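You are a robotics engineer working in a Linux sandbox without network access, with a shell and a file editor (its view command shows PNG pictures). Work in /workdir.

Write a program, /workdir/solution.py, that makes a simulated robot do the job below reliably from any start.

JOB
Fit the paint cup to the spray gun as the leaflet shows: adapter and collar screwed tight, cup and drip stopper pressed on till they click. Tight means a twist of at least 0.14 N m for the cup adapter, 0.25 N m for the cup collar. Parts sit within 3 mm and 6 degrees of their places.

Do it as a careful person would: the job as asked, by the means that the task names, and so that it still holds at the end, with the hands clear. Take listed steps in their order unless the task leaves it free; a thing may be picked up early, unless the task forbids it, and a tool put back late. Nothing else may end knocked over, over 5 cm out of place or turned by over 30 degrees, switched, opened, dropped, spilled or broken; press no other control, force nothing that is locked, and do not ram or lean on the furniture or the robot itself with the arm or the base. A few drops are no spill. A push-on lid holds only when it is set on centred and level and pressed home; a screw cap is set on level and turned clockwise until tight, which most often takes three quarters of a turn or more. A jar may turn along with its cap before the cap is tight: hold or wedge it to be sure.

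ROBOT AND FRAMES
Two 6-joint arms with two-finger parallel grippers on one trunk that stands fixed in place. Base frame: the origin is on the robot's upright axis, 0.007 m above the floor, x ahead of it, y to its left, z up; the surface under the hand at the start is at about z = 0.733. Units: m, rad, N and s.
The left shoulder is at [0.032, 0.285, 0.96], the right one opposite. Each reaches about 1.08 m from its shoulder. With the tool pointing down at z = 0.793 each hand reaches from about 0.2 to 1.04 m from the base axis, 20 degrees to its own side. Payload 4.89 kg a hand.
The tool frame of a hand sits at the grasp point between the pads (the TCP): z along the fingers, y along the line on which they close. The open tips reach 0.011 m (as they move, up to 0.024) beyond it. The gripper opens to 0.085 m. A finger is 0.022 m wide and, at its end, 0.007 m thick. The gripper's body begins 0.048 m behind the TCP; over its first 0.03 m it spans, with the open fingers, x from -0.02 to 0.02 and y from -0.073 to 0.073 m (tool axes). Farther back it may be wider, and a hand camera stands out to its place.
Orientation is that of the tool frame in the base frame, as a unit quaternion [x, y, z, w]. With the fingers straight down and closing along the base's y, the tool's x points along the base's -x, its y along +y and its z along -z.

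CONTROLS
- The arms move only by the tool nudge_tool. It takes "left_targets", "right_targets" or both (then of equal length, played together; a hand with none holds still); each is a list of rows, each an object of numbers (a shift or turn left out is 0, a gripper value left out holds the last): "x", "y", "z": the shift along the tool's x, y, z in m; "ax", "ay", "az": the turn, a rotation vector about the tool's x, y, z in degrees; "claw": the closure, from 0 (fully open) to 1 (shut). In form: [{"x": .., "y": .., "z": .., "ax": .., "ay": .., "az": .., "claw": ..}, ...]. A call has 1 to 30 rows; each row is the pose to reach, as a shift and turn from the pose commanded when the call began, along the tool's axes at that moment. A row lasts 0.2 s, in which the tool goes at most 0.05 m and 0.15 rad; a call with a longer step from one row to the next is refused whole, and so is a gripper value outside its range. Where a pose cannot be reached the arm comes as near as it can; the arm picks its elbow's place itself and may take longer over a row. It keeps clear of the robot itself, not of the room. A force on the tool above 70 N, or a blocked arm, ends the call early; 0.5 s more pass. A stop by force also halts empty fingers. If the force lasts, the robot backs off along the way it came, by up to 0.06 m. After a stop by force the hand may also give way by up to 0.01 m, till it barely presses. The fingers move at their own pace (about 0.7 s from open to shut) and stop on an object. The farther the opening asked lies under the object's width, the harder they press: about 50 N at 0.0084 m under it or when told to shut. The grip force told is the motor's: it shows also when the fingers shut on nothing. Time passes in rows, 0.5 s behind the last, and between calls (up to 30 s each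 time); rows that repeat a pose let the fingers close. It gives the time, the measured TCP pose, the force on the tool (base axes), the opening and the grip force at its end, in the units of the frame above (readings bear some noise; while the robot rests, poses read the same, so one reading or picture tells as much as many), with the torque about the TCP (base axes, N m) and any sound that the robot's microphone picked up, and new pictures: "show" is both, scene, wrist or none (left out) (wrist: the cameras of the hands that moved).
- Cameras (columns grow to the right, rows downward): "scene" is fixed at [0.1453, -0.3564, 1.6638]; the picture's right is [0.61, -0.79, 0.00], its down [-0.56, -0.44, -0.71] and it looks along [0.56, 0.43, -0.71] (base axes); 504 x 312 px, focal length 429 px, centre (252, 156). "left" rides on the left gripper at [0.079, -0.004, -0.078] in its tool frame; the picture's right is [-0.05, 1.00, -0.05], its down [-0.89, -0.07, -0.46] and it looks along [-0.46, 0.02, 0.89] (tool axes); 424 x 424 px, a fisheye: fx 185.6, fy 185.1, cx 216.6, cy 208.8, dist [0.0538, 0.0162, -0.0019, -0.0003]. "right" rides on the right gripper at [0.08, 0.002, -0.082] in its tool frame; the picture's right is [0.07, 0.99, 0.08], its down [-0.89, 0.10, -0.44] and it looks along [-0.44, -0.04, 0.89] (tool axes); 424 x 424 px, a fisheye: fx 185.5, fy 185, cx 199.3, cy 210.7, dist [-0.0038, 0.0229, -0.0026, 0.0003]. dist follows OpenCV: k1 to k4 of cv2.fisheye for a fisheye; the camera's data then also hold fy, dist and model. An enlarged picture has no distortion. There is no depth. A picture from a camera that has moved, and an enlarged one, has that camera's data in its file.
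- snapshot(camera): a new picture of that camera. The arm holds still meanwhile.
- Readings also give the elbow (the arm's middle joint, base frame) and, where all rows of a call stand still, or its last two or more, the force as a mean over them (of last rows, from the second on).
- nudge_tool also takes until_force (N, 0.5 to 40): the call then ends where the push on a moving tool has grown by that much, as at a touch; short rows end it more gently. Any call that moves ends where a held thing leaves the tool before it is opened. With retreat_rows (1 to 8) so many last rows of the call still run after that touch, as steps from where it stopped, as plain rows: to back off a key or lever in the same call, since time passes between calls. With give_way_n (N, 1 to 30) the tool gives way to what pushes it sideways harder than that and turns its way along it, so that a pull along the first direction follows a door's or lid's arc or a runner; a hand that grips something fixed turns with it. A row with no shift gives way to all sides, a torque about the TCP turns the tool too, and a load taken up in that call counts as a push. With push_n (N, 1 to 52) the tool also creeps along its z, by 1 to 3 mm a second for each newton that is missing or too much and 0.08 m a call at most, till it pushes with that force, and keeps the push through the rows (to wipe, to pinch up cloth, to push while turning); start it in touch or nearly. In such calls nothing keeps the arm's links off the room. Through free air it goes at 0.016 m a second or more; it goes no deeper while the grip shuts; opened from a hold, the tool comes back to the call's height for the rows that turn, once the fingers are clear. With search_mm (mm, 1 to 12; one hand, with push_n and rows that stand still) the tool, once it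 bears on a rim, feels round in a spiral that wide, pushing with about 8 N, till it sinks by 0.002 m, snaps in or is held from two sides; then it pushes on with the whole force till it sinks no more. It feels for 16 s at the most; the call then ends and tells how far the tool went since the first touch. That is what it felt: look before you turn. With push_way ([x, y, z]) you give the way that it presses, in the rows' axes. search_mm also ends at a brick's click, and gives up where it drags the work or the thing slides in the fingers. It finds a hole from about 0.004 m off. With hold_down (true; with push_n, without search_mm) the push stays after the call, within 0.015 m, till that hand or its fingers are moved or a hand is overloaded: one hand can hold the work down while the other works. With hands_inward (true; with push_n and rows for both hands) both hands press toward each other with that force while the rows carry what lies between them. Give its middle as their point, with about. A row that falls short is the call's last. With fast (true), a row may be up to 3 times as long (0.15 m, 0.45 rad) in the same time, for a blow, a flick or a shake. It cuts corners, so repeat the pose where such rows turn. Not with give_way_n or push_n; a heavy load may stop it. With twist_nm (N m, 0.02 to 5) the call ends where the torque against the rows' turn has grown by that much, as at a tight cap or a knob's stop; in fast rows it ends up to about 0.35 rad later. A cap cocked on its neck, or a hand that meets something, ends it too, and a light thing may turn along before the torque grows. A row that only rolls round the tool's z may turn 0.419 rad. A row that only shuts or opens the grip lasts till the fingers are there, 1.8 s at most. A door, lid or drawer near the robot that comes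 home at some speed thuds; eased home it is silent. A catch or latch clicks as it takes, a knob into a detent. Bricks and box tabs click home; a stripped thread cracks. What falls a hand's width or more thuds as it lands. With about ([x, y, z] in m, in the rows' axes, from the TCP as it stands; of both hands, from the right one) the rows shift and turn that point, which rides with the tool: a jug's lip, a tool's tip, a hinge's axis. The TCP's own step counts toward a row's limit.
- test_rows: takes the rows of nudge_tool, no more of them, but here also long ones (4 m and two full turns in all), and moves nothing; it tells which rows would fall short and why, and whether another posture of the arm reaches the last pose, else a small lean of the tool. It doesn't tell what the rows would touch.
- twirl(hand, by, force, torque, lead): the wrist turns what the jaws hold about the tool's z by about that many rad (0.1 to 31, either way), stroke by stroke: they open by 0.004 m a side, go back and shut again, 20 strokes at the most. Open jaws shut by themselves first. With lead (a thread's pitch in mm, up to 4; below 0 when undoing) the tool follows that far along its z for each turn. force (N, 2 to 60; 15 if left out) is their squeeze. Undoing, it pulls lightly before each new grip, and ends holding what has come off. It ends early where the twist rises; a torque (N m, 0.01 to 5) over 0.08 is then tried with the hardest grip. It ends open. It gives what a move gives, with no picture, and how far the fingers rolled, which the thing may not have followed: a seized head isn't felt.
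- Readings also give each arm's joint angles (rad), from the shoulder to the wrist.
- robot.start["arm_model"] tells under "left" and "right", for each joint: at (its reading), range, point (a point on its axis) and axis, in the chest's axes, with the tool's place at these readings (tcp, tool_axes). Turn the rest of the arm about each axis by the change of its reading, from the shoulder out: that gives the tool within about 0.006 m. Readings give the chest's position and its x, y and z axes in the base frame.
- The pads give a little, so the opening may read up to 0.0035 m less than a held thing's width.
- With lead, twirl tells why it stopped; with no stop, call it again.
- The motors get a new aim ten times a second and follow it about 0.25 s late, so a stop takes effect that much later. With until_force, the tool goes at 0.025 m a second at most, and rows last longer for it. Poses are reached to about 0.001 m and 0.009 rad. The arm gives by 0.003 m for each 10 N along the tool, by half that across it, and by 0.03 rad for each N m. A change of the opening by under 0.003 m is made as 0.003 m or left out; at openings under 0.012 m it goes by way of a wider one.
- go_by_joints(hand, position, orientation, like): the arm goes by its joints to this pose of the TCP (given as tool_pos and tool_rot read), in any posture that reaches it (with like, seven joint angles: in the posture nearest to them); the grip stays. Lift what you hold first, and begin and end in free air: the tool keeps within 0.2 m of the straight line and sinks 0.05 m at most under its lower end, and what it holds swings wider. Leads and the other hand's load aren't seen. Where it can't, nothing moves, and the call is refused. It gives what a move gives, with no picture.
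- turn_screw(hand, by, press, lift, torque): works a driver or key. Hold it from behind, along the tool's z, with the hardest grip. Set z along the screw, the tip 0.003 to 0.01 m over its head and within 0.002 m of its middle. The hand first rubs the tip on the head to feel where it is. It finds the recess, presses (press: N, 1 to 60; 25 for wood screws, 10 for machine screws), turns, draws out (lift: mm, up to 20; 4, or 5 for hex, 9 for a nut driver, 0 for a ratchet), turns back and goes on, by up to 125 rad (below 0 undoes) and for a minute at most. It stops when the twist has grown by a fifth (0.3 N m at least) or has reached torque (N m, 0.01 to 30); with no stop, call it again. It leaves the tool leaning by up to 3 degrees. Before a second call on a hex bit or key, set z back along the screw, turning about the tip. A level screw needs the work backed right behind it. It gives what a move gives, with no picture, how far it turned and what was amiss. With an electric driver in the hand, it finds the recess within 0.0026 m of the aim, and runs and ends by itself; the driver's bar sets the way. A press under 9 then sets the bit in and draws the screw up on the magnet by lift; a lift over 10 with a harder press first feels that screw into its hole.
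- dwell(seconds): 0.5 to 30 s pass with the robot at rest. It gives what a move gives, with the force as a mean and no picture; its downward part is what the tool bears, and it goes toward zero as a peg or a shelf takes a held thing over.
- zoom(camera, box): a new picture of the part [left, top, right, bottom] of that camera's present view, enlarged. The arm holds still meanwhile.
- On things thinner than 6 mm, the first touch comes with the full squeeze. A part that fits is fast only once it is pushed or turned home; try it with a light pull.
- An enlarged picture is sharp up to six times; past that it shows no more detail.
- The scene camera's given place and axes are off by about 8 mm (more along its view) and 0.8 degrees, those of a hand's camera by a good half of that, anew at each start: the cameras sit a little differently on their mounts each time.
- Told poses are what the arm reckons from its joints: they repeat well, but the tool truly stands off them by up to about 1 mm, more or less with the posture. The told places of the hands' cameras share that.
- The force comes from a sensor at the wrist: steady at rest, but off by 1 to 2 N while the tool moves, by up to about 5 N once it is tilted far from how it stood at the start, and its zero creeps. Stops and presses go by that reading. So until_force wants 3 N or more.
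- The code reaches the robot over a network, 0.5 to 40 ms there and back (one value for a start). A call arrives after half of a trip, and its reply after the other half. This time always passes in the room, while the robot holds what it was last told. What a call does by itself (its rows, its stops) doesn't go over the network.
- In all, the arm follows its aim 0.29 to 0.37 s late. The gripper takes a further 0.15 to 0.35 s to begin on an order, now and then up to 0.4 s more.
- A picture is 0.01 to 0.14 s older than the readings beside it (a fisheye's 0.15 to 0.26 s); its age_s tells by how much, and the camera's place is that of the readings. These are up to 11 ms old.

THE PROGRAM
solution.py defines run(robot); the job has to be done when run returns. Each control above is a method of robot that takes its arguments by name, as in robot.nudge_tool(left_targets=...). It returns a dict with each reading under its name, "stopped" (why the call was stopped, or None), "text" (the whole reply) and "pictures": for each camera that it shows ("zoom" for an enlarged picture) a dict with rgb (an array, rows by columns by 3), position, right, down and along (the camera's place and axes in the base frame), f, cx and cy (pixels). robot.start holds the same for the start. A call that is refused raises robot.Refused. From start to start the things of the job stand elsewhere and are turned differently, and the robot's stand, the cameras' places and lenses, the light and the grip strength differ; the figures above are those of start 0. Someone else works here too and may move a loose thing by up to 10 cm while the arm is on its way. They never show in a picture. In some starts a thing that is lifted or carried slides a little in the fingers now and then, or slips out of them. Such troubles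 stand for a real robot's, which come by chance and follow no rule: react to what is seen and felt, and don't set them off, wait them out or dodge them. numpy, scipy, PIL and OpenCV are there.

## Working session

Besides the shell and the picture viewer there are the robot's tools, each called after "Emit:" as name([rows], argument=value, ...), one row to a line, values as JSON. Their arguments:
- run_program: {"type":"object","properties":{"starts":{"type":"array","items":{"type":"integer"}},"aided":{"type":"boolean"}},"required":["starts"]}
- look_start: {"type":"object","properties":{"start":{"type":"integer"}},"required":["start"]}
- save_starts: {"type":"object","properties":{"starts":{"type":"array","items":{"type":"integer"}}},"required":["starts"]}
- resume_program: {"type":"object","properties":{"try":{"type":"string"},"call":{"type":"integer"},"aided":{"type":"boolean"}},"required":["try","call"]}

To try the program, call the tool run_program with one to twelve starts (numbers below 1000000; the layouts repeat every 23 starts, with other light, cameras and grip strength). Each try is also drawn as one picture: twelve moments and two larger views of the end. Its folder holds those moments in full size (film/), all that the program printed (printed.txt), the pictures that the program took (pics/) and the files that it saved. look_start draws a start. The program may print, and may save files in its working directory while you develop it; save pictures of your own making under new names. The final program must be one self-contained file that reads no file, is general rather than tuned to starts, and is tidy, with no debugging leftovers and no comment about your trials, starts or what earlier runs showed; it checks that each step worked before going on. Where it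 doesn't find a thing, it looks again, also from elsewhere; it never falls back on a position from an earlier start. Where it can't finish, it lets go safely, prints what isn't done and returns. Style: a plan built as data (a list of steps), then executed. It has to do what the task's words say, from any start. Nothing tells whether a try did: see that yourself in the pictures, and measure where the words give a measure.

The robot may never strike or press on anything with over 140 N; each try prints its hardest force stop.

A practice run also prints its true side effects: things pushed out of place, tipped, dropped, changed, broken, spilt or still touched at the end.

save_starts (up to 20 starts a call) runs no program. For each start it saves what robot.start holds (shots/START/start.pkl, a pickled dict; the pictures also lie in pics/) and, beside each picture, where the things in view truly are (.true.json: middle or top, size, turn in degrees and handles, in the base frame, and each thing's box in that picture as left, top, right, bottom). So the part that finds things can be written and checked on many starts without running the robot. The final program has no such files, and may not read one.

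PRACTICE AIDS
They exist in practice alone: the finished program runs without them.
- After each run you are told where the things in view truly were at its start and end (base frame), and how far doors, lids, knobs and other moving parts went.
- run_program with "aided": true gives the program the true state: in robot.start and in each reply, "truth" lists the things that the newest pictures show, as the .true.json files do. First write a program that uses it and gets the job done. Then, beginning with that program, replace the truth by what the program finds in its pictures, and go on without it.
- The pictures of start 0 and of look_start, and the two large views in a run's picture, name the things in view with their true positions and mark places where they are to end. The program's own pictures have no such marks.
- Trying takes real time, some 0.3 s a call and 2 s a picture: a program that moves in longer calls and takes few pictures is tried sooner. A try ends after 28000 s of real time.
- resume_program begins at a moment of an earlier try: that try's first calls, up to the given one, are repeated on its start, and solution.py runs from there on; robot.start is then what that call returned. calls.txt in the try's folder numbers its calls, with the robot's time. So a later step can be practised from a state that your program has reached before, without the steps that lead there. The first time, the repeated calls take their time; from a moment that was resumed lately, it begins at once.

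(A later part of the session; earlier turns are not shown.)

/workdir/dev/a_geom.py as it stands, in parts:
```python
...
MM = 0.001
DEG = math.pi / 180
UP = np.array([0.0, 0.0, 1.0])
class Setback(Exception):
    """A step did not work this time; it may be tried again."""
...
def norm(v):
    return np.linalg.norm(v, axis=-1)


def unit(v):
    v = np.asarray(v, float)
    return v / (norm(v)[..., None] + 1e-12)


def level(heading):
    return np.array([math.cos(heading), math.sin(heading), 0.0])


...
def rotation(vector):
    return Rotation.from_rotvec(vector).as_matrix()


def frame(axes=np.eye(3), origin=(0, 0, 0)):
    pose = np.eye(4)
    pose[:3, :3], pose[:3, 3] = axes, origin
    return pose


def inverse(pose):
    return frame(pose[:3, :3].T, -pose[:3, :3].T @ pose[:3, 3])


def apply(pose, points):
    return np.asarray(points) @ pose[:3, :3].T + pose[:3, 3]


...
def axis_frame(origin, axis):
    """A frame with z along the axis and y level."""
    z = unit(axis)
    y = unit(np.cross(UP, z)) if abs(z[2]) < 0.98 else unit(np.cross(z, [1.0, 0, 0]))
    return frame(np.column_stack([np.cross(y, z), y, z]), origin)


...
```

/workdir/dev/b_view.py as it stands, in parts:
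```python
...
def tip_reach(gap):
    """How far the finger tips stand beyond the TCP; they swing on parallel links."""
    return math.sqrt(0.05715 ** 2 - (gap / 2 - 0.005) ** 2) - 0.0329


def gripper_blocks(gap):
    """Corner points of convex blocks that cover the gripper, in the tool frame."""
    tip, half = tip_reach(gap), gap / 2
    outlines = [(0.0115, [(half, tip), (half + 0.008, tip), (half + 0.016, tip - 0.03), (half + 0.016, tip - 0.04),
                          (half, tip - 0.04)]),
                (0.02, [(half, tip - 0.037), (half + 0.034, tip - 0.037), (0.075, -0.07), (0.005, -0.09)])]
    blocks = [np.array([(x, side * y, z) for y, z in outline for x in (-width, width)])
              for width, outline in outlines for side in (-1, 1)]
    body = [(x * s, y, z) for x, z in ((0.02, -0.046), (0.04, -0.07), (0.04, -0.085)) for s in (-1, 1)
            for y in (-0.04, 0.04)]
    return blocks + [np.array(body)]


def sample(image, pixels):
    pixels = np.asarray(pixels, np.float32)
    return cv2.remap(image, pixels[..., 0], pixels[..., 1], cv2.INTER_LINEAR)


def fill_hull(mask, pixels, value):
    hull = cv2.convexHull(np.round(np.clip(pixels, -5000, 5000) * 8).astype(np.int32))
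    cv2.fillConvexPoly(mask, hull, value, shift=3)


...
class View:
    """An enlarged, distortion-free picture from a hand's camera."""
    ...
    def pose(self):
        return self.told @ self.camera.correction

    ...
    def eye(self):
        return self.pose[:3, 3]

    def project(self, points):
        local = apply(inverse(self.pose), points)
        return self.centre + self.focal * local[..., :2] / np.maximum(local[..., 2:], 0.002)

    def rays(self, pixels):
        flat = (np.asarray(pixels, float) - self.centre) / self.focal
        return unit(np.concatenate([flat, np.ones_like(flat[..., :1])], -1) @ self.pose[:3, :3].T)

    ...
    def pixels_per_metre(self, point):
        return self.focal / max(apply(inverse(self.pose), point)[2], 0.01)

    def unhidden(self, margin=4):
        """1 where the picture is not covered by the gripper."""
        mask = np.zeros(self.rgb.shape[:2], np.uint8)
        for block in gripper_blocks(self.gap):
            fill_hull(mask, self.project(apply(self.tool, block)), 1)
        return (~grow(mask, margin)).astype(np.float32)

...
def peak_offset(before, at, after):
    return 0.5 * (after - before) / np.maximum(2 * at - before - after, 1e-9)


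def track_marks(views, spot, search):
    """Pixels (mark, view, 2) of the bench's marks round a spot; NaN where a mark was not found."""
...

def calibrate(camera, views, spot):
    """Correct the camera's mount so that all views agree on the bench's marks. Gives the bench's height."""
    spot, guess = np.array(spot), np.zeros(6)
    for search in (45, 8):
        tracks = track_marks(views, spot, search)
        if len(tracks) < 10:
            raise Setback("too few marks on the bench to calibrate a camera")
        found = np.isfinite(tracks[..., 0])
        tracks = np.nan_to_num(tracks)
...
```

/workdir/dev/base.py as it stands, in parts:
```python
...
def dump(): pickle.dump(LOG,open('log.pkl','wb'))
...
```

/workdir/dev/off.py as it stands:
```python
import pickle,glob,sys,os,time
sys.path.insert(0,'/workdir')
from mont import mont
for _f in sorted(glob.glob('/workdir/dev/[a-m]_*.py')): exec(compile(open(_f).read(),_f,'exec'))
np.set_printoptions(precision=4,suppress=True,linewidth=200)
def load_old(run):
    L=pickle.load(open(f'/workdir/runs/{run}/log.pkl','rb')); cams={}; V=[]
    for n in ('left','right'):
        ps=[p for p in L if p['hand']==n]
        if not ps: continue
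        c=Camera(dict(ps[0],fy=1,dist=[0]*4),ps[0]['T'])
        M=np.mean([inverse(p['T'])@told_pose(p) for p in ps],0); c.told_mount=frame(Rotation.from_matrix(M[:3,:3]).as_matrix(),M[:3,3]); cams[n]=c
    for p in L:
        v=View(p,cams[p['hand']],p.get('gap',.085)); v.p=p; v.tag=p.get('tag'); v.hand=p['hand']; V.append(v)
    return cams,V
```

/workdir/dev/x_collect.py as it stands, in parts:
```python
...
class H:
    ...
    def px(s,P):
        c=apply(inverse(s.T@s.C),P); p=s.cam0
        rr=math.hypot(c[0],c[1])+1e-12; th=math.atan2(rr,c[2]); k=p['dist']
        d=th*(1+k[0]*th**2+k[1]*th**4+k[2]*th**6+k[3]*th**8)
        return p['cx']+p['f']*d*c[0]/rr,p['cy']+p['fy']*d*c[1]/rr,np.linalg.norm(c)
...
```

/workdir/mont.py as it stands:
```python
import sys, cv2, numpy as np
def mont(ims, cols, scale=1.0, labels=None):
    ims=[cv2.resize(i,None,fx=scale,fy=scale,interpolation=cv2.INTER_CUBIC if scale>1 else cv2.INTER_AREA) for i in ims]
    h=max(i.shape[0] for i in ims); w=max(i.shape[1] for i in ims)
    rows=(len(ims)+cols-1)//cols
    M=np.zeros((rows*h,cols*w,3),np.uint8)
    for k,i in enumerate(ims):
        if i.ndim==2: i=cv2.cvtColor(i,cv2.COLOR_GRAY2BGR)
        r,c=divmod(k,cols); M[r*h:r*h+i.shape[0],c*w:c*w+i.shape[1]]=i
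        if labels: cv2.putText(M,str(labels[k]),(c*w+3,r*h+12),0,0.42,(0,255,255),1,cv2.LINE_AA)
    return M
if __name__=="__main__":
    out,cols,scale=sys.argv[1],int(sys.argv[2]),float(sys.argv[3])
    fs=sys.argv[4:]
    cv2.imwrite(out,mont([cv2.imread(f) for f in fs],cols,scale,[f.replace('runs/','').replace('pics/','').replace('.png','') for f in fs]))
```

Emit:
run_program(starts=[0,23,7])

```text
start 0: the program ran to its end; ended at 8 s after 16 calls; force stops 0; side effects: none; picture: runs/006_start0/film.png
truly, at the start (base frame, m): inlet strainer middle [0.605, 0.255, 0.748], turned -6.0 degrees; cup sieve middle [0.733, 0.122, 0.744], turned -141.0 degrees; cup lid middle [0.627, 0.064, 0.748], turned 128.0 degrees; cup adapter middle [0.804, -0.157, 0.746], turned 171.0 degrees; paint cup middle [0.719, -0.166, 0.757], turned -2.0 degrees; cup collar middle [0.88, -0.342, 0.745], turned -22.0 degrees; drip stopper middle [0.713, -0.038, 0.74], turned -125.0 degrees; cup holder middle [0.766, 0.301, 0.741], turned -49.0 degrees
truly, at the end (base frame, m): inlet strainer middle [0.605, 0.255, 0.748], turned -6.0 degrees; cup sieve middle [0.733, 0.122, 0.744], turned -141.0 degrees; cup lid middle [0.627, 0.064, 0.748], turned 128.0 degrees; cup adapter middle [0.804, -0.157, 0.746], turned 171.0 degrees; paint cup middle [0.719, -0.166, 0.757], turned -2.0 degrees; cup collar middle [0.88, -0.342, 0.745], turned -22.0 degrees; drip stopper middle [0.713, -0.038, 0.74], turned -125.0 degrees; cup holder middle [0.766, 0.301, 0.741], turned -49.0 degrees

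start 23: the program ran to its end; ended at 8 s after 16 calls; force stops 0; side effects: none; picture: runs/006_start23/film.png
truly, at the start (base frame, m): inlet strainer middle [0.605, 0.255, 0.748], turned -6.0 degrees; cup sieve middle [0.733, 0.122, 0.744], turned -141.0 degrees; cup lid middle [0.627, 0.064, 0.748], turned 128.0 degrees; cup adapter middle [0.804, -0.157, 0.746], turned 171.0 degrees; paint cup middle [0.719, -0.166, 0.757], turned -2.0 degrees; cup collar middle [0.88, -0.342, 0.745], turned -22.0 degrees; drip stopper middle [0.713, -0.038, 0.74], turned -125.0 degrees; cup holder middle [0.766, 0.301, 0.741], turned -49.0 degrees
truly, at the end (base frame, m): inlet strainer middle [0.605, 0.255, 0.748], turned -6.0 degrees; cup sieve middle [0.733, 0.122, 0.744], turned -141.0 degrees; cup lid middle [0.627, 0.064, 0.748], turned 128.0 degrees; cup adapter middle [0.804, -0.157, 0.746], turned 171.0 degrees; paint cup middle [0.719, -0.166, 0.757], turned -2.0 degrees; cup collar middle [0.88, -0.342, 0.745], turned -22.0 degrees; drip stopper middle [0.713, -0.038, 0.74], turned -125.0 degrees; cup holder middle [0.766, 0.301, 0.741], turned -49.0 degrees

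start 7: the program ran to its end; ended at 9 s after 16 calls; force stops 0; side effects: none; picture: runs/006_start7/film.png
truly, at the start (base frame, m): inlet strainer middle [0.779, 0.055, 0.762], turned -147.0 degrees; cup sieve middle [0.739, -0.036, 0.757], turned -33.0 degrees; cup lid middle [0.901, -0.253, 0.761], turned 176.0 degrees; cup adapter middle [0.649, -0.077, 0.759], turned -45.0 degrees; paint cup middle [0.77, 0.245, 0.771], turned 86.0 degrees; cup collar middle [0.73, -0.138, 0.758], turned 22.0 degrees; drip stopper middle [0.986, -0.027, 0.753], turned -170.0 degrees
truly, at the end (base frame, m): inlet strainer middle [0.779, 0.055, 0.762], turned -147.0 degrees; cup sieve middle [0.739, -0.036, 0.757], turned -33.0 degrees; cup lid middle [0.901, -0.253, 0.761], turned 176.0 degrees; cup adapter middle [0.649, -0.077, 0.759], turned -45.0 degrees; paint cup middle [0.77, 0.245, 0.771], turned 86.0 degrees; cup collar middle [0.73, -0.138, 0.758], turned 22.0 degrees; drip stopper middle [0.986, -0.027, 0.753], turned -170.0 degrees
```

```bash
cd /workdir; cat > tmp/t2.py <<'EOF'
exec(open('dev/off.py').read())
ims=[]
for s,o in ((0,[0,1,2,3,4,5,7,9]),(7,[0,2,5,8])):
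    cams,V=load_old(f'006_start{s}'); cal=pickle.load(open(f'tmp/cal{s}.pkl','rb'))
    for n in cams: cams[n].correction=cal[n][0]
    for i in o:
        v=V[i]; im=(255*(v.p['rgb'][...,::-1]/255.)**0.6).astype(np.uint8).copy()
        t=tip_reach(v.gap)
        for sd in (-1,1):
            P=[(x,sd*v.gap/2,z) for x,z in ((-.011,t-.0375),(-.011,t),(.011,t),(.011,t-.0375))]
            cv2.polylines(im,[np.round(v.project(apply(v.tool,P))*8).astype(np.int32)],True,(0,255,0),1,cv2.LINE_AA,3)
        cs,_=cv2.findContours((v.unhidden(1)==0).astype(np.uint8),0,1); cv2.drawContours(im,cs,-1,(0,0,255),1)
        ims.append(im)
cv2.imwrite('tmp/a.png',mont(ims,4))
EOF
python3 tmp/t2.py
```

```text
(no output)
```

View /workdir/tmp/a.png

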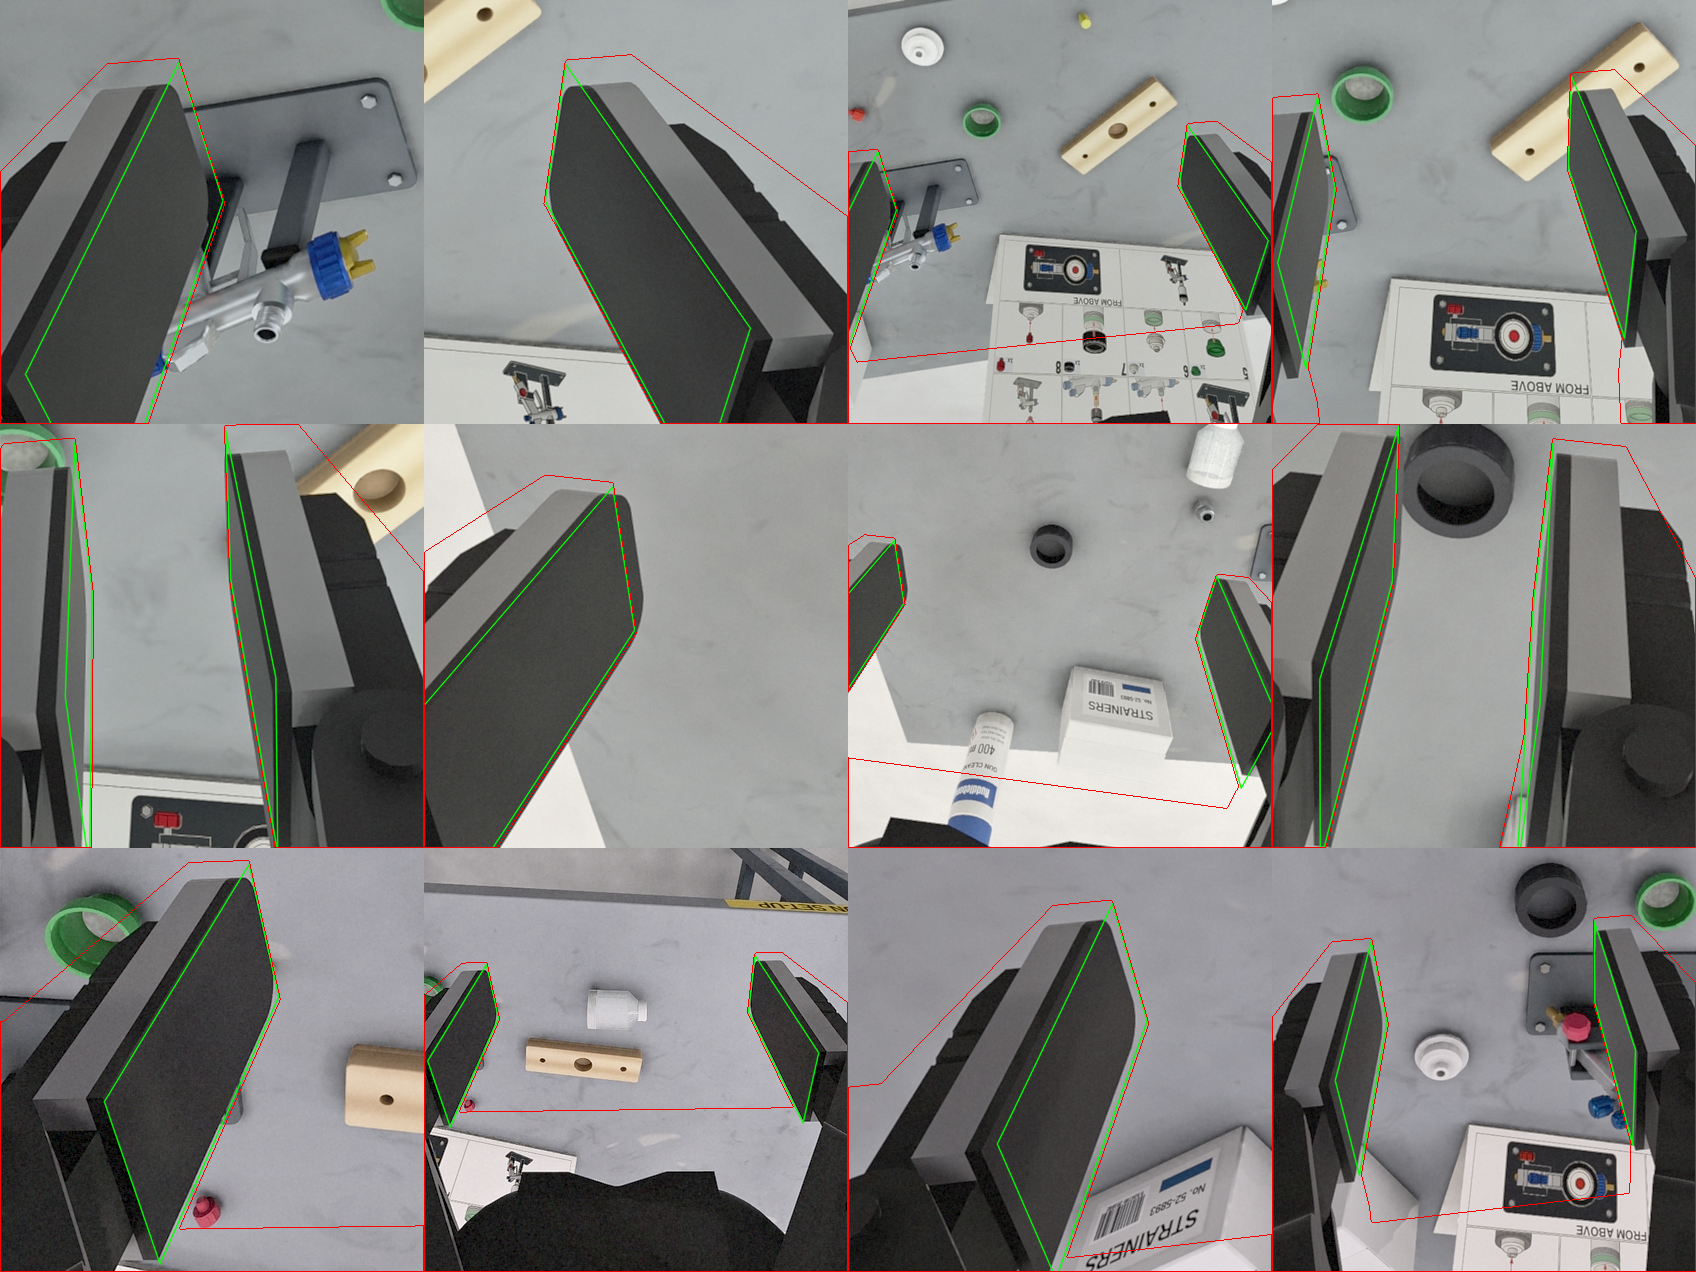

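```bash
cd /workdir; python3 - <<'EOF'
s=open('dev/b_view.py').read()
s=s.replace('''    outlines = [(0.0115, [(half, tip), (half + 0.008, tip), (half + 0.016, tip - 0.03), (half + 0.016, tip - 0.04),
                          (half, tip - 0.04)]),
                (0.02, [(half, tip - 0.037), (half + 0.034, tip - 0.037), (0.075, -0.07), (0.005, -0.09)])]
''','''    outlines = [(0.011, [(y, z) for y in (half, half + 0.0075) for z in (tip - 0.002, tip - 0.038)]),
                (0.007, [(half, tip), (half + 0.008, tip), (half + 0.015, tip - 0.016), (half + 0.02, tip - 0.04),
                         (half, tip - 0.04)]),
                (0.02, [(half + 0.002, tip - 0.04), (half + 0.034, tip - 0.04), (0.075, -0.07), (0.007, -0.09)])]
''').replace("((0.02, -0.046), (0.04, -0.07), (0.04, -0.085))","((0.018, -0.052), (0.038, -0.074), (0.038, -0.09))")
s=s[:s.index('def calibrate(')]+'''def find_edges(image, pixels, normals, reach):
    """Along each normal, the offset at which the image falls most steeply, and that fall."""
    stride = max(1.0, reach / 12)
    offsets = stride * np.arange(-math.ceil(reach / stride) - 2, math.ceil(reach / stride) + 3)
    along = normals[:, ::-1] * [1, -1]
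    lines = np.mean([sample(image, (pixels + k * along)[:, None] + normals[:, None] * offsets[:, None])
                     for k in (-1.5, 0, 1.5)], axis=0)
    fall = lines[:, :-2] - lines[:, 2:]
    best = 1 + np.argmax(fall[:, 1:-1] * (1 - 0.5 * (offsets[2:-2] / offsets[-1]) ** 2), axis=1)
    before, at, after = (fall[np.arange(len(best)), best + k] for k in (-1, 0, 1))
    return offsets[best + 1] + stride * np.clip(peak_offset(before, at, after), -1, 1), at


def image_normals(view, points, tangents):
    along = unit(view.project(points + 0.2 * MM * tangents) - view.project(points))
    return along[:, ::-1] * [1, -1]


PADP = [0.0013, 0.0075, 0.0]  #DBG
def pad_edges(view, side):
    """Points on the edges of one open finger's pad (base frame), with the pixels and normals where they show."""
    tip, face = tip_reach(view.gap), view.gap / 2
    rows = [((x, face, tip), (1, 0, 0), (0, 0, 1)) for x in np.linspace(-0.006, 0.006, 12)]
    for z in tip - np.linspace(0.008, 0.032, 10):  # a point, the edge's way, and the way to its brighter side
        rows += [((-0.011, face, z), (0, 0, 1), (-1, 0, 0)), ((0.011, face + PADP[0], z), (0, 0, 1), (0, 1, 0))]
    points, tangents, brighter = np.moveaxis(np.array(rows) * [1, side, 1] @ view.tool[:3, :3].T, 1, 0)
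    points = points + view.tool[:3, 3]
    normals = image_normals(view, points, tangents)
    normals *= np.sign(((view.project(points + MM * brighter) - view.project(points)) * normals).sum(1))[:, None]
    grey = view.rgb.mean(-1)
    log = np.log(cv2.GaussianBlur(grey, (0, 0), 1.5) + 4)
    shifts = np.mgrid[-14:14:0.7, -14:14:0.7, -25:25:1.5].reshape(3, -1).T * MM @ view.pose[:3, :3].T
    scores = []
    for some in np.array_split(shifts, 8):
        pixels = view.project(points + some[:, None])
        dark, bright = sample(log, pixels - 3 * normals), sample(log, pixels + 3 * normals)
        scores.append((np.clip(bright - dark, -0.6, 0.6) * (np.minimum(dark, bright) > 1.3)).mean(1))
    return points, normals, shifts, np.concatenate(scores)


def measure_pads(view):
    """Find both pads in a view of the open fingers: their edge points, with pixels and normals."""
    sides = [pad_edges(view, side) for side in (-1, 1)]
    points, normals = (np.concatenate([side[i] for side in sides]) for i in (0, 1))
    score = (sides[0][3] + sides[1][3]) / 2
    pixels = view.project(points + sides[0][2][np.argmax(score)])
    offsets, fall = find_edges(-view.rgb.mean(-1), pixels, normals, 4)
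    print('   pad score', score.max(), (fall > 4).mean())  #DBG
    return [a[fall > 4] for a in (points, pixels + offsets[:, None] * normals, normals)]


def calibrate(camera, views, pad_views, spot):
    """Correct the camera's mount so that it sees the pads in place and all views agree on the bench's marks.

    Gives the bench's height."""
    spot, guess = np.array(spot), np.zeros(6)
    pads = [(view, *measure_pads(view)) for view in pad_views]

    def pad_misses(values):
        camera.correction = frame(rotation(values[:3] * 0.006), values[3:] * 0.006)
        misses = [((view.project(points) - pixels) * normals).sum(1) for view, points, pixels, normals in pads]
        return np.r_[np.concatenate(misses) / 0.25, values]

    guess = least_squares(pad_misses, guess, loss="soft_l1").x
    print('   pads', (guess[:3]*.006/DEG).round(2), (guess[3:]*6).round(2), np.median(abs(pad_misses(guess)))*.25)  #DBG
    for search in (40, 8):
        tracks = track_marks(views, spot, search)
        if len(tracks) < 8:
            raise Setback("too few marks on the bench to calibrate a camera")
        found = np.isfinite(tracks[..., 0])
        tracks = np.nan_to_num(tracks)

        def intersect():
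            eyes = np.array([view.eye for view in views])
            ways = np.stack([view.rays(tracks[:, i]) for i, view in enumerate(views)], 1)
            across = (np.eye(3) - ways[..., None] * ways[..., None, :]) * found[..., None, None]
            marks = np.linalg.solve(across.sum(1), (across @ eyes[..., None]).sum(1))[..., 0]
            return marks, (across @ unit(marks[:, None] - eyes)[..., None])[..., 0] / 0.0015

        guess = least_squares(lambda v: np.r_[pad_misses(v), intersect()[1][found].ravel()], guess, loss="soft_l1").x
        pad_misses(guess)
        marks, misses = intersect()
        good = norm(misses).max(1) < 2.5
        if good.sum() < 6:
            raise Setback("the views of the bench do not agree")
        spot[2] = np.median(marks[good, 2])
        print('   cal', len(tracks), good.sum(), found.sum(0), 'med', round(np.median(norm(misses)[found])*.5,3), (guess[:3]*.006/DEG).round(2), (guess[3:]*6).round(2), 'z', spot[2].round(5), np.std(marks[good,2]).round(5), np.median(abs(pad_misses(guess)))*.25)  #DBG
    return spot[2]
'''
open('dev/b_view.py','w').write(s)
EOF
cat > tmp/t.py <<'EOF'
exec(open('dev/off.py').read())
for s in (0,23,7):
    cams,V=load_old(f'005_start{s}'); _,F=load_old(f'006_start{s}')
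    out={}
    for n,c in cams.items():
        vs=[v for v in V if v.tag=='cal' and v.hand==n]
        fs=[View(v.p,c,v.gap) for v in F if v.hand==n]
        print(s,n)
        for sub in ([0,2,5,7],range(8)):
            c.correction=np.eye(4); t=time.time()
            z=calibrate(c,[vs[i] for i in sub],fs[2:3],vs[0].p['P'])
        out[n]=(c.correction,z)
        for f in fs[:4]:
            r=[]
            for sd in (-1,1):
                P,N,_,_=pad_edges(f,sd); px=f.project(P); o,fl=find_edges(-f.rgb.mean(-1),px,N,5); o[(fl<4)|(px.min(1)<5)|(px.max(1)>418)]=np.nan
                if np.isfinite(o).sum()>5: r+= [np.nanmedian(o[:12]),np.nanmedian(o[12::2]),np.nanmedian(o[13::2])]
            print('      ',np.array(r).round(2),end='')
        print()
    pickle.dump(out,open(f'tmp/cal{s}.pkl','wb'))
print(time.time()-t)
EOF
python3 tmp/t.py 2>&1 | awk '/pads|pad score/{c[$1]++; if(c[$1]%2==0) next} /cal/{k++; if(k%2) next} {print}'
```

```text
0 left
   pad score 0.49477327 0.875
   pads [-0.01  0.82 -0.02] [3.69 1.17 6.58] 0.10730057403542266
   cal 42 40 [41 40 41 38] med 0.267 [0.26 0.43 0.17] [4.59 1.61 6.41] z 0.73355 0.00081 0.17801117609807393
   cal 102 82 [85 67 86 66 78 74 70 83] med 0.402 [0.23 0.43 0.22] [4.63 1.56 6.44] z 0.73308 0.00072 0.122992240738782
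       [ 0.11 -0.16  1.83]       [0.6  1.23 0.82]       [ 0.03 -0.01  0.49  0.01  0.31  0.17]       [-0.99 -0.35  1.39 -0.88 -0.1   1.84]
0 right
   pad score 0.55265856 0.9375
   pads [-0.44  0.28  0.08] [ 2.21  3.73 13.05] 0.1163773847862899
   cal 56 53 [54 56 56 55] med 0.297 [-0.01  0.17  0.14] [ 2.48  4.42 12.81] z 0.73242 0.00072 0.11091927415470004
   cal 120 107 [104  86 110  97 106 100 104 103] med 0.338 [-0.03  0.21 -0.02] [ 2.29  4.34 12.86] z 0.7329 0.00077 0.20287986088136606
       [0.35 0.43 1.8 ]       [1.26 0.18 1.66]       [-0.04  0.    0.51  0.29 -0.07  0.54]       [-1.2  -0.47  2.14 -0.18 -0.01  1.17]
23 left
   pad score 0.48712572 0.90625
   pads [ 0.68 -0.89 -1.04] [2.77 1.25 0.42] 0.44317788980345557
   cal 39 38 [39 36 34 38] med 0.354 [ 0.48  0.16 -0.64] [0.95 0.11 1.39] z 0.73238 0.00099 0.17023616469486802
   cal 96 84 [90 79 83 76 89 74 77 86] med 0.307 [ 0.44 -0.29  0.25] [ 2.71 -0.24  2.42] z 0.7329 0.00052 0.22410809083939093
       [-2.22 -0.24  2.04]       [-0.27  1.92  0.13]       [ 1.6  -0.07  0.67 -0.26  0.69 -0.02]       [-1.99 -0.72  1.95 -0.62  0.56  1.01]
23 right
   pad score 0.5820072 0.984375
   pads [-0.25 -0.24  0.  ] [-4.88 -2.1  -3.01] 0.14134607760574913
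   cal 54 53 [51 49 51 52] med 0.251 [-0.05 -0.1  -0.09] [-5.24 -1.73 -3.16] z 0.73264 0.00105 0.13149488769451315
   cal 128 118 [118 100 111  87 115  98 102 116] med 0.351 [-0.05 -0.16 -0.02] [-5.06 -1.73 -3.17] z 0.73273 0.00041 0.1514924397762488
       [0.16 0.74 0.97]       [0.75 0.95 0.98]       [-0.    0.19  0.17 -0.03  0.08  0.21]       [-6.    0.08  0.99 -0.81 -0.07  1.22]
7 left
   pad score 0.6 1.0
   pads [-0.02  0.23 -0.17] [ 1.43  4.35 -5.19] 0.16523606960329018
   cal 30 28 [30 28 30 29] med 0.351 [ 0.12  0.26 -0.2 ] [ 1.36  4.58 -5.28] z 0.74445 0.00047 0.1733565308662531
   cal 64 57 [59 47 59 51 59 54 54 58] med 0.335 [ 0.12  0.3  -0.22] [ 1.26  4.57 -5.28] z 0.74428 0.0003 0.17403749499267582
       [-0.21  0.56  0.92]       [0.82 1.17 0.2 ]       [-0.02  0.35  0.09  0.    0.26  0.14]       [-0.52  0.18  0.89 -0.1   0.41  0.75]
7 right
   pad score 0.6 1.0
   pads [0.18 0.29 0.42] [ 0.79  0.68 -5.41] 0.15650487750271613
   cal 44 40 [43 41 37 42] med 0.425 [0.32 0.18 0.45] [ 1.05  0.91 -5.48] z 0.74359 0.00087 0.14992206720534096
   cal 98 76 [87 59 85 58 80 74 79 74] med 0.474 [0.29 0.13 0.44] [ 1.14  0.86 -5.47] z 0.7436 0.00081 0.13417948641948052
       [0.05 0.74 0.73]       [0.51 0.56 1.48]       [-0.09  0.22  0.09  0.11  0.11  0.33]       [-0.46  0.34  0.68 -0.11  0.28  0.98]
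2.6663928031921387
```

```bash
cd /workdir; sed -i 's/^PADP.*$//; s/face + PADP\[0\]/face + 0.00145/' dev/b_view.py; cat > dev/c_parts.py <<'EOF'


# ---------------------------------------------------------------- the parts, and fitting them to pictures

@dataclass(frozen=True, eq=False)
class Shape:
    """A turned part at nominal size, in mm, with heights from the end that goes on first."""
    name: str
    colour: str
    outline: tuple  # (radius, height) from foot to top
    bore: float = 0.0  # radius of the hole in the top
    foot_bore: float = 0.0

    @property
    def radius(self):
        return max(r for r, _ in self.outline)

    @property
    def height(self):
        return self.outline[-1][1]


STRAINER = Shape("inlet strainer", "yellow", ((3.2, 0), (3.9, 0.8), (3.9, 10), (5.2, 10), (5.2, 29.5), (4, 30.7)))
ADAPTER = Shape("cup adapter", "steel", ((10.5, 0), (11.3, 1), (11.3, 14), (8.7, 15), (8.7, 25.3), (7.3, 26.7)), 5.7, 7)
CUP = Shape("paint cup", "white", ((12, 0), (12, 11), (23.5, 24), (23.5, 64), (24, 65), (24, 75.3)))
SIEVE = Shape("cup sieve", "green", ((15, 0), (20, 14), (24, 14), (24, 22.7)), 21.5)
LID = Shape("cup lid", "white", ((19, 0), (21, 2), (21, 7), (24, 7), (24, 9.5), (17.5, 9.5), (17.5, 19), (14, 23),
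                                 (7, 23), (7, 29), (6, 29.6)), 3.5)
COLLAR = Shape("cup collar", "black", ((27.5, 0), (27.5, 23.5), (27, 24.7)), 19)
STOPPER = Shape("drip stopper", "red", ((2.5, 0), (3.3, 1), (3.3, 7), (7.3, 7), (7.3, 17), (5, 18.8)))
INLET = Shape("gun inlet", "steel", ((7, 0), (7, 10), (6, 11)), 4.4)
PARTS = (STRAINER, ADAPTER, CUP, SIEVE, LID, COLLAR, STOPPER)


@dataclass(frozen=True, eq=False)
class Body:
    """A shape in its place."""
    shape: Shape
    foot: np.ndarray
    axis: np.ndarray
    size: float

    def at(self, height):
        return self.foot + self.axis * height * self.size * MM

    @property
    def middle(self):
        return self.at(self.shape.height / 2)

    @property
    def top(self):
        return self.at(self.shape.height)

    @property
    def extent(self):
        return math.hypot(self.shape.radius, self.shape.height / 2) * self.size * MM

    def moved(self, pose):
        return Body(self.shape, apply(pose, self.foot), pose[:3, :3] @ self.axis, self.size)

    def spokes(self, count):
        turns = np.linspace(0, 2 * math.pi, count, endpoint=False)
        return np.column_stack([np.cos(turns), np.sin(turns)]) @ axis_frame(self.foot, self.axis)[:3, :2].T

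    def rings(self, count, outline=None):
        spokes = self.spokes(count) * self.size * MM
        return np.array([self.at(height) + radius * spokes for radius, height in outline or self.shape.outline])

    def surface(self, step=4):
        """Points all over the body, about `step` mm apart."""
        corners = np.array([(0, 0), *self.shape.outline, (0, self.shape.height)])
        outline = [p for a, b in zip(corners, corners[1:]) for p in np.linspace(a, b, 2 + int(norm(b - a) / step))[1:]]
        return np.concatenate([self.rings(1 + int(2 * math.pi * p[0] / step), [p])[0] for p in outline])

    def silhouette(self, view):
        mask = np.zeros(view.rgb.shape[:2], np.uint8)
        rings = view.project(self.rings(40))
        for a, b in zip(rings, rings[1:]):
            fill_hull(mask, np.r_[a, b], 1)
        return mask


def shade(view, colour):
    """A picture that is high where the colour is."""
    red, green, blue = np.moveaxis(view.rgb, -1, 0)
    grey = (red + green + blue) / 3
    return {"yellow": np.minimum(red, green) - blue, "red": red - green, "green": green - (red + blue) / 2,
            "white": grey, "black": -grey, "steel": grey}[colour]


def contour(view, body):
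    """Points of the body that make its outline in a view, with their outward normals in the picture."""
    points, tangents = [], []
    for radius, height in body.shape.outline:
        spokes = body.spokes(int(np.clip(6 * radius, 32, 90)))
        points.append(body.at(height) + radius * body.size * MM * spokes)
        tangents.append(np.cross(body.axis, spokes))
    place = axis_frame(body.foot, body.axis)
    eye = apply(inverse(place), view.eye) / (body.size * MM)
    for (r0, h0), (r1, h1) in zip(body.shape.outline, body.shape.outline[1:]):
        cos = (r0 + (r1 - r0) * (eye[2] - h0) / max(h1 - h0, 0.01)) / norm(eye[:2])
        if h1 - h0 < 3 or abs(cos) >= 1:
            continue
        for sign in (-1, 1):
            spoke = level(math.atan2(eye[1], eye[0]) + sign * math.acos(cos))
            a, b = apply(place, np.array([r0 * spoke + h0 * UP, r1 * spoke + h1 * UP]) * body.size * MM)
            points.append(np.linspace(a, b, int(min(h1 - h0, 20)) + 2)[1:-1])
            tangents.append(np.tile(unit(b - a), (len(points[-1]), 1)))
    points, tangents = np.concatenate(points), np.concatenate(tangents)
    pixels, normals = view.project(points), image_normals(view, points, tangents)
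    mask = body.silhouette(view).astype(np.float32)
    fall = sample(mask, [pixels - 2 * normals])[0] - sample(mask, [pixels + 2 * normals])[0]
    keep = abs(fall) > 0.8
    return points[keep], (normals * np.sign(fall)[:, None])[keep]


def bore_rim(view, body):
    """Points on the rim of the hole that faces the camera, with outward normals in the picture."""
    facing = unit(view.eye - body.middle) @ body.axis
    radius, centre = (body.shape.bore, body.top) if facing > 0 else (body.shape.foot_bore, body.foot)
    spokes = body.spokes(60 if radius and abs(facing) > 0.35 else 0)
    points = centre + radius * body.size * MM * spokes
    normals = image_normals(view, points, np.cross(body.axis, spokes))
    return points, normals * np.sign(((view.project(points) - view.project(centre)) * normals).sum(1))[:, None]


def match_edges(view, body, reach):
    """The body's visible edge points with their normals, the nearest edges in the picture, and a weight each."""
    image, unhidden = shade(view, body.shape.colour), view.unhidden()
    reach = float(np.clip(reach * view.pixels_per_metre(body.middle), 2.5, 60))
    matches = []
    for (points, normals), is_bore in ((contour(view, body), False), (bore_rim(view, body), True)):
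        pixels = view.project(points)
        seen = (pixels.min(1) > 6) & (pixels.max(1) < len(image) - 7)
        seen[seen] = unhidden[pixels[seen, 1].astype(int), pixels[seen, 0].astype(int)] > 0
        if not seen.any():
            continue
        points, normals, pixels = points[seen], normals[seen], pixels[seen]
        offsets, fall = find_edges(-view.rgb.mean(-1) if is_bore else image, pixels, normals, reach)
        if body.shape.colour == "steel" and not is_bore:
            other, rise = find_edges(-image, pixels, normals, reach)
            offsets, fall = np.where(rise > fall, other, offsets), np.maximum(rise, fall)
        weights = np.clip((fall - 2) / max(0.5 * np.percentile(fall, 75), 4), 0, 1)
        matches.append((points, normals, pixels + offsets[:, None] * normals, weights))
    return [np.concatenate(column) for column in zip(*matches)]


def freedoms(shifts=(), turns=(), growth=0.0):
    """The ways a fit may change a body, each scaled to its likely amount."""
    rows = [np.r_[s, 0, 0, 0, 0] for s in shifts] + [np.r_[0, 0, 0, t, 0] for t in turns]
    return np.array(rows + [np.r_[np.zeros(6), growth]])


def fit(body, views, free, reaches, pivot=None):
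    """Pull the body's edges onto those in the views. Gives the body and the share of its edges that agree."""
    first, values = body, np.zeros(len(free))
    pivot = body.foot if pivot is None else pivot

    def carry(change, points):
        return pivot + change[:3] + (1 + change[6]) * (points - pivot) @ rotation(change[3:6]).T

    support = 0.0
    for reach in reaches:
        change = values @ free
        matches = [(view, *match) for view in views if (match := match_edges(view, body, reach))]
        if not matches:
            return body, 0.0
        home = [pivot + (m[1] - pivot - change[:3]) @ rotation(change[3:6]) / (1 + change[6]) for m in matches]
        scale = np.concatenate([np.full(len(m[1]), m[0].pixels_per_metre(body.middle)) for m in matches])
        weights = np.concatenate([m[4] for m in matches])

        def misses(trial):
            return np.concatenate([((view.project(carry(trial @ free, points)) - pixels) * normals).sum(1)
                                   for (view, _, normals, pixels, _), points in zip(matches, home)])

        for spread in (1.0, 0.5, 0.3, 0.2):
            miss = misses(values)
            slopes = np.column_stack([(misses(values + 1e-3 * e) - miss) / 1e-3 for e in np.eye(len(free))])
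            width = np.maximum(spread * reach * scale, 0.8)
            trust = weights / (1 + (miss / width) ** 2) ** 2 / (3 * width) ** 2
            values = values - np.linalg.solve(slopes.T @ (slopes * trust[:, None]) + np.eye(len(free)),
                                              slopes.T @ (trust * miss) + values)
        change = values @ free
        body = Body(first.shape, carry(change, first.foot), rotation(change[3:6]) @ first.axis,
                    first.size * (1 + change[6]))
        agree = (abs(misses(values)) < np.maximum(1.2, 0.3 * MM * scale)) & (weights > 0.25)
        support = agree.sum() / max(len(agree), 30)
    return body, support
EOF
cat >> dev/off.py <<'EOF'
def draw(v,b,im=None,col=(0,255,255),k=1):
    if im is None: im=cv2.resize((255*(np.clip(v.rgb,0,255)[...,::-1]/255.)**0.7).astype(np.uint8),None,fx=k,fy=k,interpolation=cv2.INTER_CUBIC)
    if b is None: return im
    for P,N in (contour(v,b),bore_rim(v,b)):
        for p in v.project(P): cv2.circle(im,tuple(np.round(((p+.5)*k-.5)*8).astype(int)),6,col,-1,cv2.LINE_AA,3)
    return im
EOF
cat > tmp/t2.py <<'EOF'
exec(open('dev/off.py').read())
import dataclasses
cams,V=load_old('004_start0'); cal=pickle.load(open('tmp/cal0.pkl','rb'))
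for n in cams: cams[n].correction=cal[n][0]
Z=0.733
X,Y=np.eye(3)[:2]
bs=[Body(STRAINER,np.array([.605,.255,Z]),UP,1),Body(LID,np.array([.627,.064,Z]),UP,1),Body(SIEVE,np.array([.733,.122,Z]),UP,1),
 Body(STOPPER,np.array([.713,-.038,Z+.0073])-level(55*DEG)*.0094,level(55*DEG),1),Body(COLLAR,np.array([.88,-.342,Z]),UP,1),
 Body(CUP,np.array([.719,-.166,Z+.024])-level(-2*DEG)*.0377,level(-2*DEG),1),Body(ADAPTER,np.array([.804,-.157,Z]),UP,1)]
ims=[]
for i,b in enumerate(bs):
    vs=V[3*i:3*i+3]; ly=b.axis[2]<.5
    fr=freedoms([X*.005,Y*.005,UP*.003],[UP*.2,np.cross(UP,b.axis)*.05] if ly else [],0)
    b1,s=fit(b,vs,fr,[.003,.002,.001,.0005],b.middle)
    o0=np.r_[np.ravel(b.shape.outline),b.shape.bore]; o=o0.copy()
    per=[b1]*3
    for it in range(6):
        sh=dataclasses.replace(b.shape,outline=tuple(map(tuple,o[:-1].reshape(-1,2))),bore=o[-1] if b.shape.bore else 0)
        b1,s=fit(Body(sh,b1.foot,b1.axis,1),vs,fr,[.001,.0005],b1.middle)
        J=[];R=[];W=[]
        for j,v in enumerate(vs):
            P,N,px,w=match_edges(v,b1,.0015 if it<3 else .001)
            F=axis_frame(b1.foot,b1.axis); Lc=apply(inverse(F),P)*1000; r=norm(Lc[:,:2]); h=Lc[:,2]; rad=unit(Lc*[1,1,0])@F[:3,:3].T
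            d=lambda D:((v.project(P+D*MM)-v.project(P))*N).sum(1)
            dr,dh=d(rad),d(b1.axis); A=np.zeros((len(P),len(o)+9)); O=o[:-1].reshape(-1,2)
            for k in range(3): A[:,len(o)+3*j+k]=d(np.eye(3)[k])
            for m in range(len(P)):
                q=np.array([r[m],h[m]]); seg=O[1:]-O[:-1]; t=np.clip(((q-O[:-1])*seg).sum(1)/(seg**2).sum(1),0,1); e=norm(O[:-1]+t[:,None]*seg-q); k=e.argmin()
                if e[k]>.05: A[m,len(o)-1]=dr[m]; A[m,len(o)-2]=dh[m]
                else: A[m,2*k:2*k+4]=[(1-t[k])*dr[m],(1-t[k])*dh[m],t[k]*dr[m],t[k]*dh[m]]
            J.append(A);R.append(((px-v.project(P))*N).sum(1));W.append(w)
        J=np.concatenate(J);R=np.concatenate(R);W=np.concatenate(W); x=np.zeros(J.shape[1])
        Pr=np.diag(np.r_[np.full(len(o),.3),np.full(9,20.)]); O0=o0[:-1].reshape(-1,2); Pr[1,1]=1e5
        for k in range(len(O0)-1):
            for c in (0,1):
                if O0[k,c]==O0[k+1,c]:
                    e=np.zeros(len(x)); e[2*k+c]=1; e[2*k+2+c]=-1; Pr+=1e5*np.outer(e,e)
        for wd in (8,4,2,1,1):
            w=W/(1+((R-J@x)/wd)**2); x=np.linalg.solve(J.T@(J*w[:,None])+Pr,J.T@(w*R)-Pr@np.r_[o-o0,np.zeros(9)])
        o=o+x[:len(o)]
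    print(b.shape.name,round(s,2),((b1.middle-b.middle)*1000).round(1),b1.axis.round(3),[tuple(map(float,p)) for p in o[:-1].reshape(-1,2).round(1)],o[-1].round(2))
    for v in vs[:2]:
        b2,s=fit(b1,[v],freedoms([X*.001,Y*.001,UP*.001]),[.001,.0005]); ims.append(draw(v,b2,col=(255,0,255))[::-1,::-1].copy()); print('   ',round(s,2),((b2.middle-b1.middle)*1000).round(2))
cv2.imwrite('tmp/a.png',mont(ims,4))
EOF
python3 tmp/t.py >/dev/null 2>&1; python3 tmp/t2.py
```

```text
inlet strainer 0.84 [-0.7 -0.4  1. ] [0. 0. 1.] [(3.3, 0.0), (4.1, 1.3), (4.1, 10.5), (5.4, 10.5), (5.4, 28.6), (4.2, 29.9)] 0.0
    0.98 [-0.06 -0.07  0.  ]
    1.0 [ 0.6  -0.05  0.66]
cup lid 0.77 [-0.1 -0.3 -0.4] [0. 0. 1.] [(19.0, 0.0), (20.9, 1.7), (20.9, 7.9), (24.2, 7.9), (24.2, 9.9), (18.4, 9.9), (18.4, 19.5), (15.0, 22.3), (7.0, 22.3), (7.0, 30.1), (7.4, 29.6)] 3.71
    1.0 [ 0.16 -0.08 -0.13]
    1.0 [ 0.41 -0.38  0.33]
cup sieve 0.62 [ 0.1 -0.9 -0.4] [0. 0. 1.] [(17.1, -0.0), (22.5, 13.8), (24.3, 13.8), (24.3, 22.2)] 21.3
    0.84 [-0.12 -0.04 -0.19]
    0.9 [0.05 0.04 0.12]
drip stopper 0.74 [0.  0.2 0.7] [0.559 0.827 0.051] [(1.5, 0.0), (3.5, 1.0), (3.5, 7.2), (7.6, 7.2), (7.6, 15.7), (5.4, 18.9)] 0.0
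    0.72 [ 0.04 -0.03 -0.1 ]
    0.9 [-0.09 -0.11  0.27]
cup collar 0.77 [ 0.8 -0.6  0.1] [0. 0. 1.] [(28.3, 0.0), (28.3, 21.2), (27.7, 23.7)] 19.53
    0.89 [-0.13  0.08 -0.02]
    0.7 [-0.05  0.01  0.13]
paint cup 0.51 [-0.2 -0.3  0.1] [ 0.999 -0.028 -0.021] [(12.6, 0.0), (12.6, 10.2), (24.2, 23.7), (24.2, 63.1), (24.5, 65.1), (24.5, 74.8)] 0.0
    0.58 [-0.02  0.04 -0.48]
    0.65 [0.38 0.52 0.49]
cup adapter 0.46 [ 0.6 -0.1 -0.4] [0. 0. 1.] [(11.5, 0.0), (11.5, 0.0), (11.5, 14.7), (9.1, 15.0), (9.1, 22.2), (5.7, 26.4)] 5.72
    0.66 [-0.08  0.22 -0.13]
    0.65 [0.19 0.32 0.35]
```

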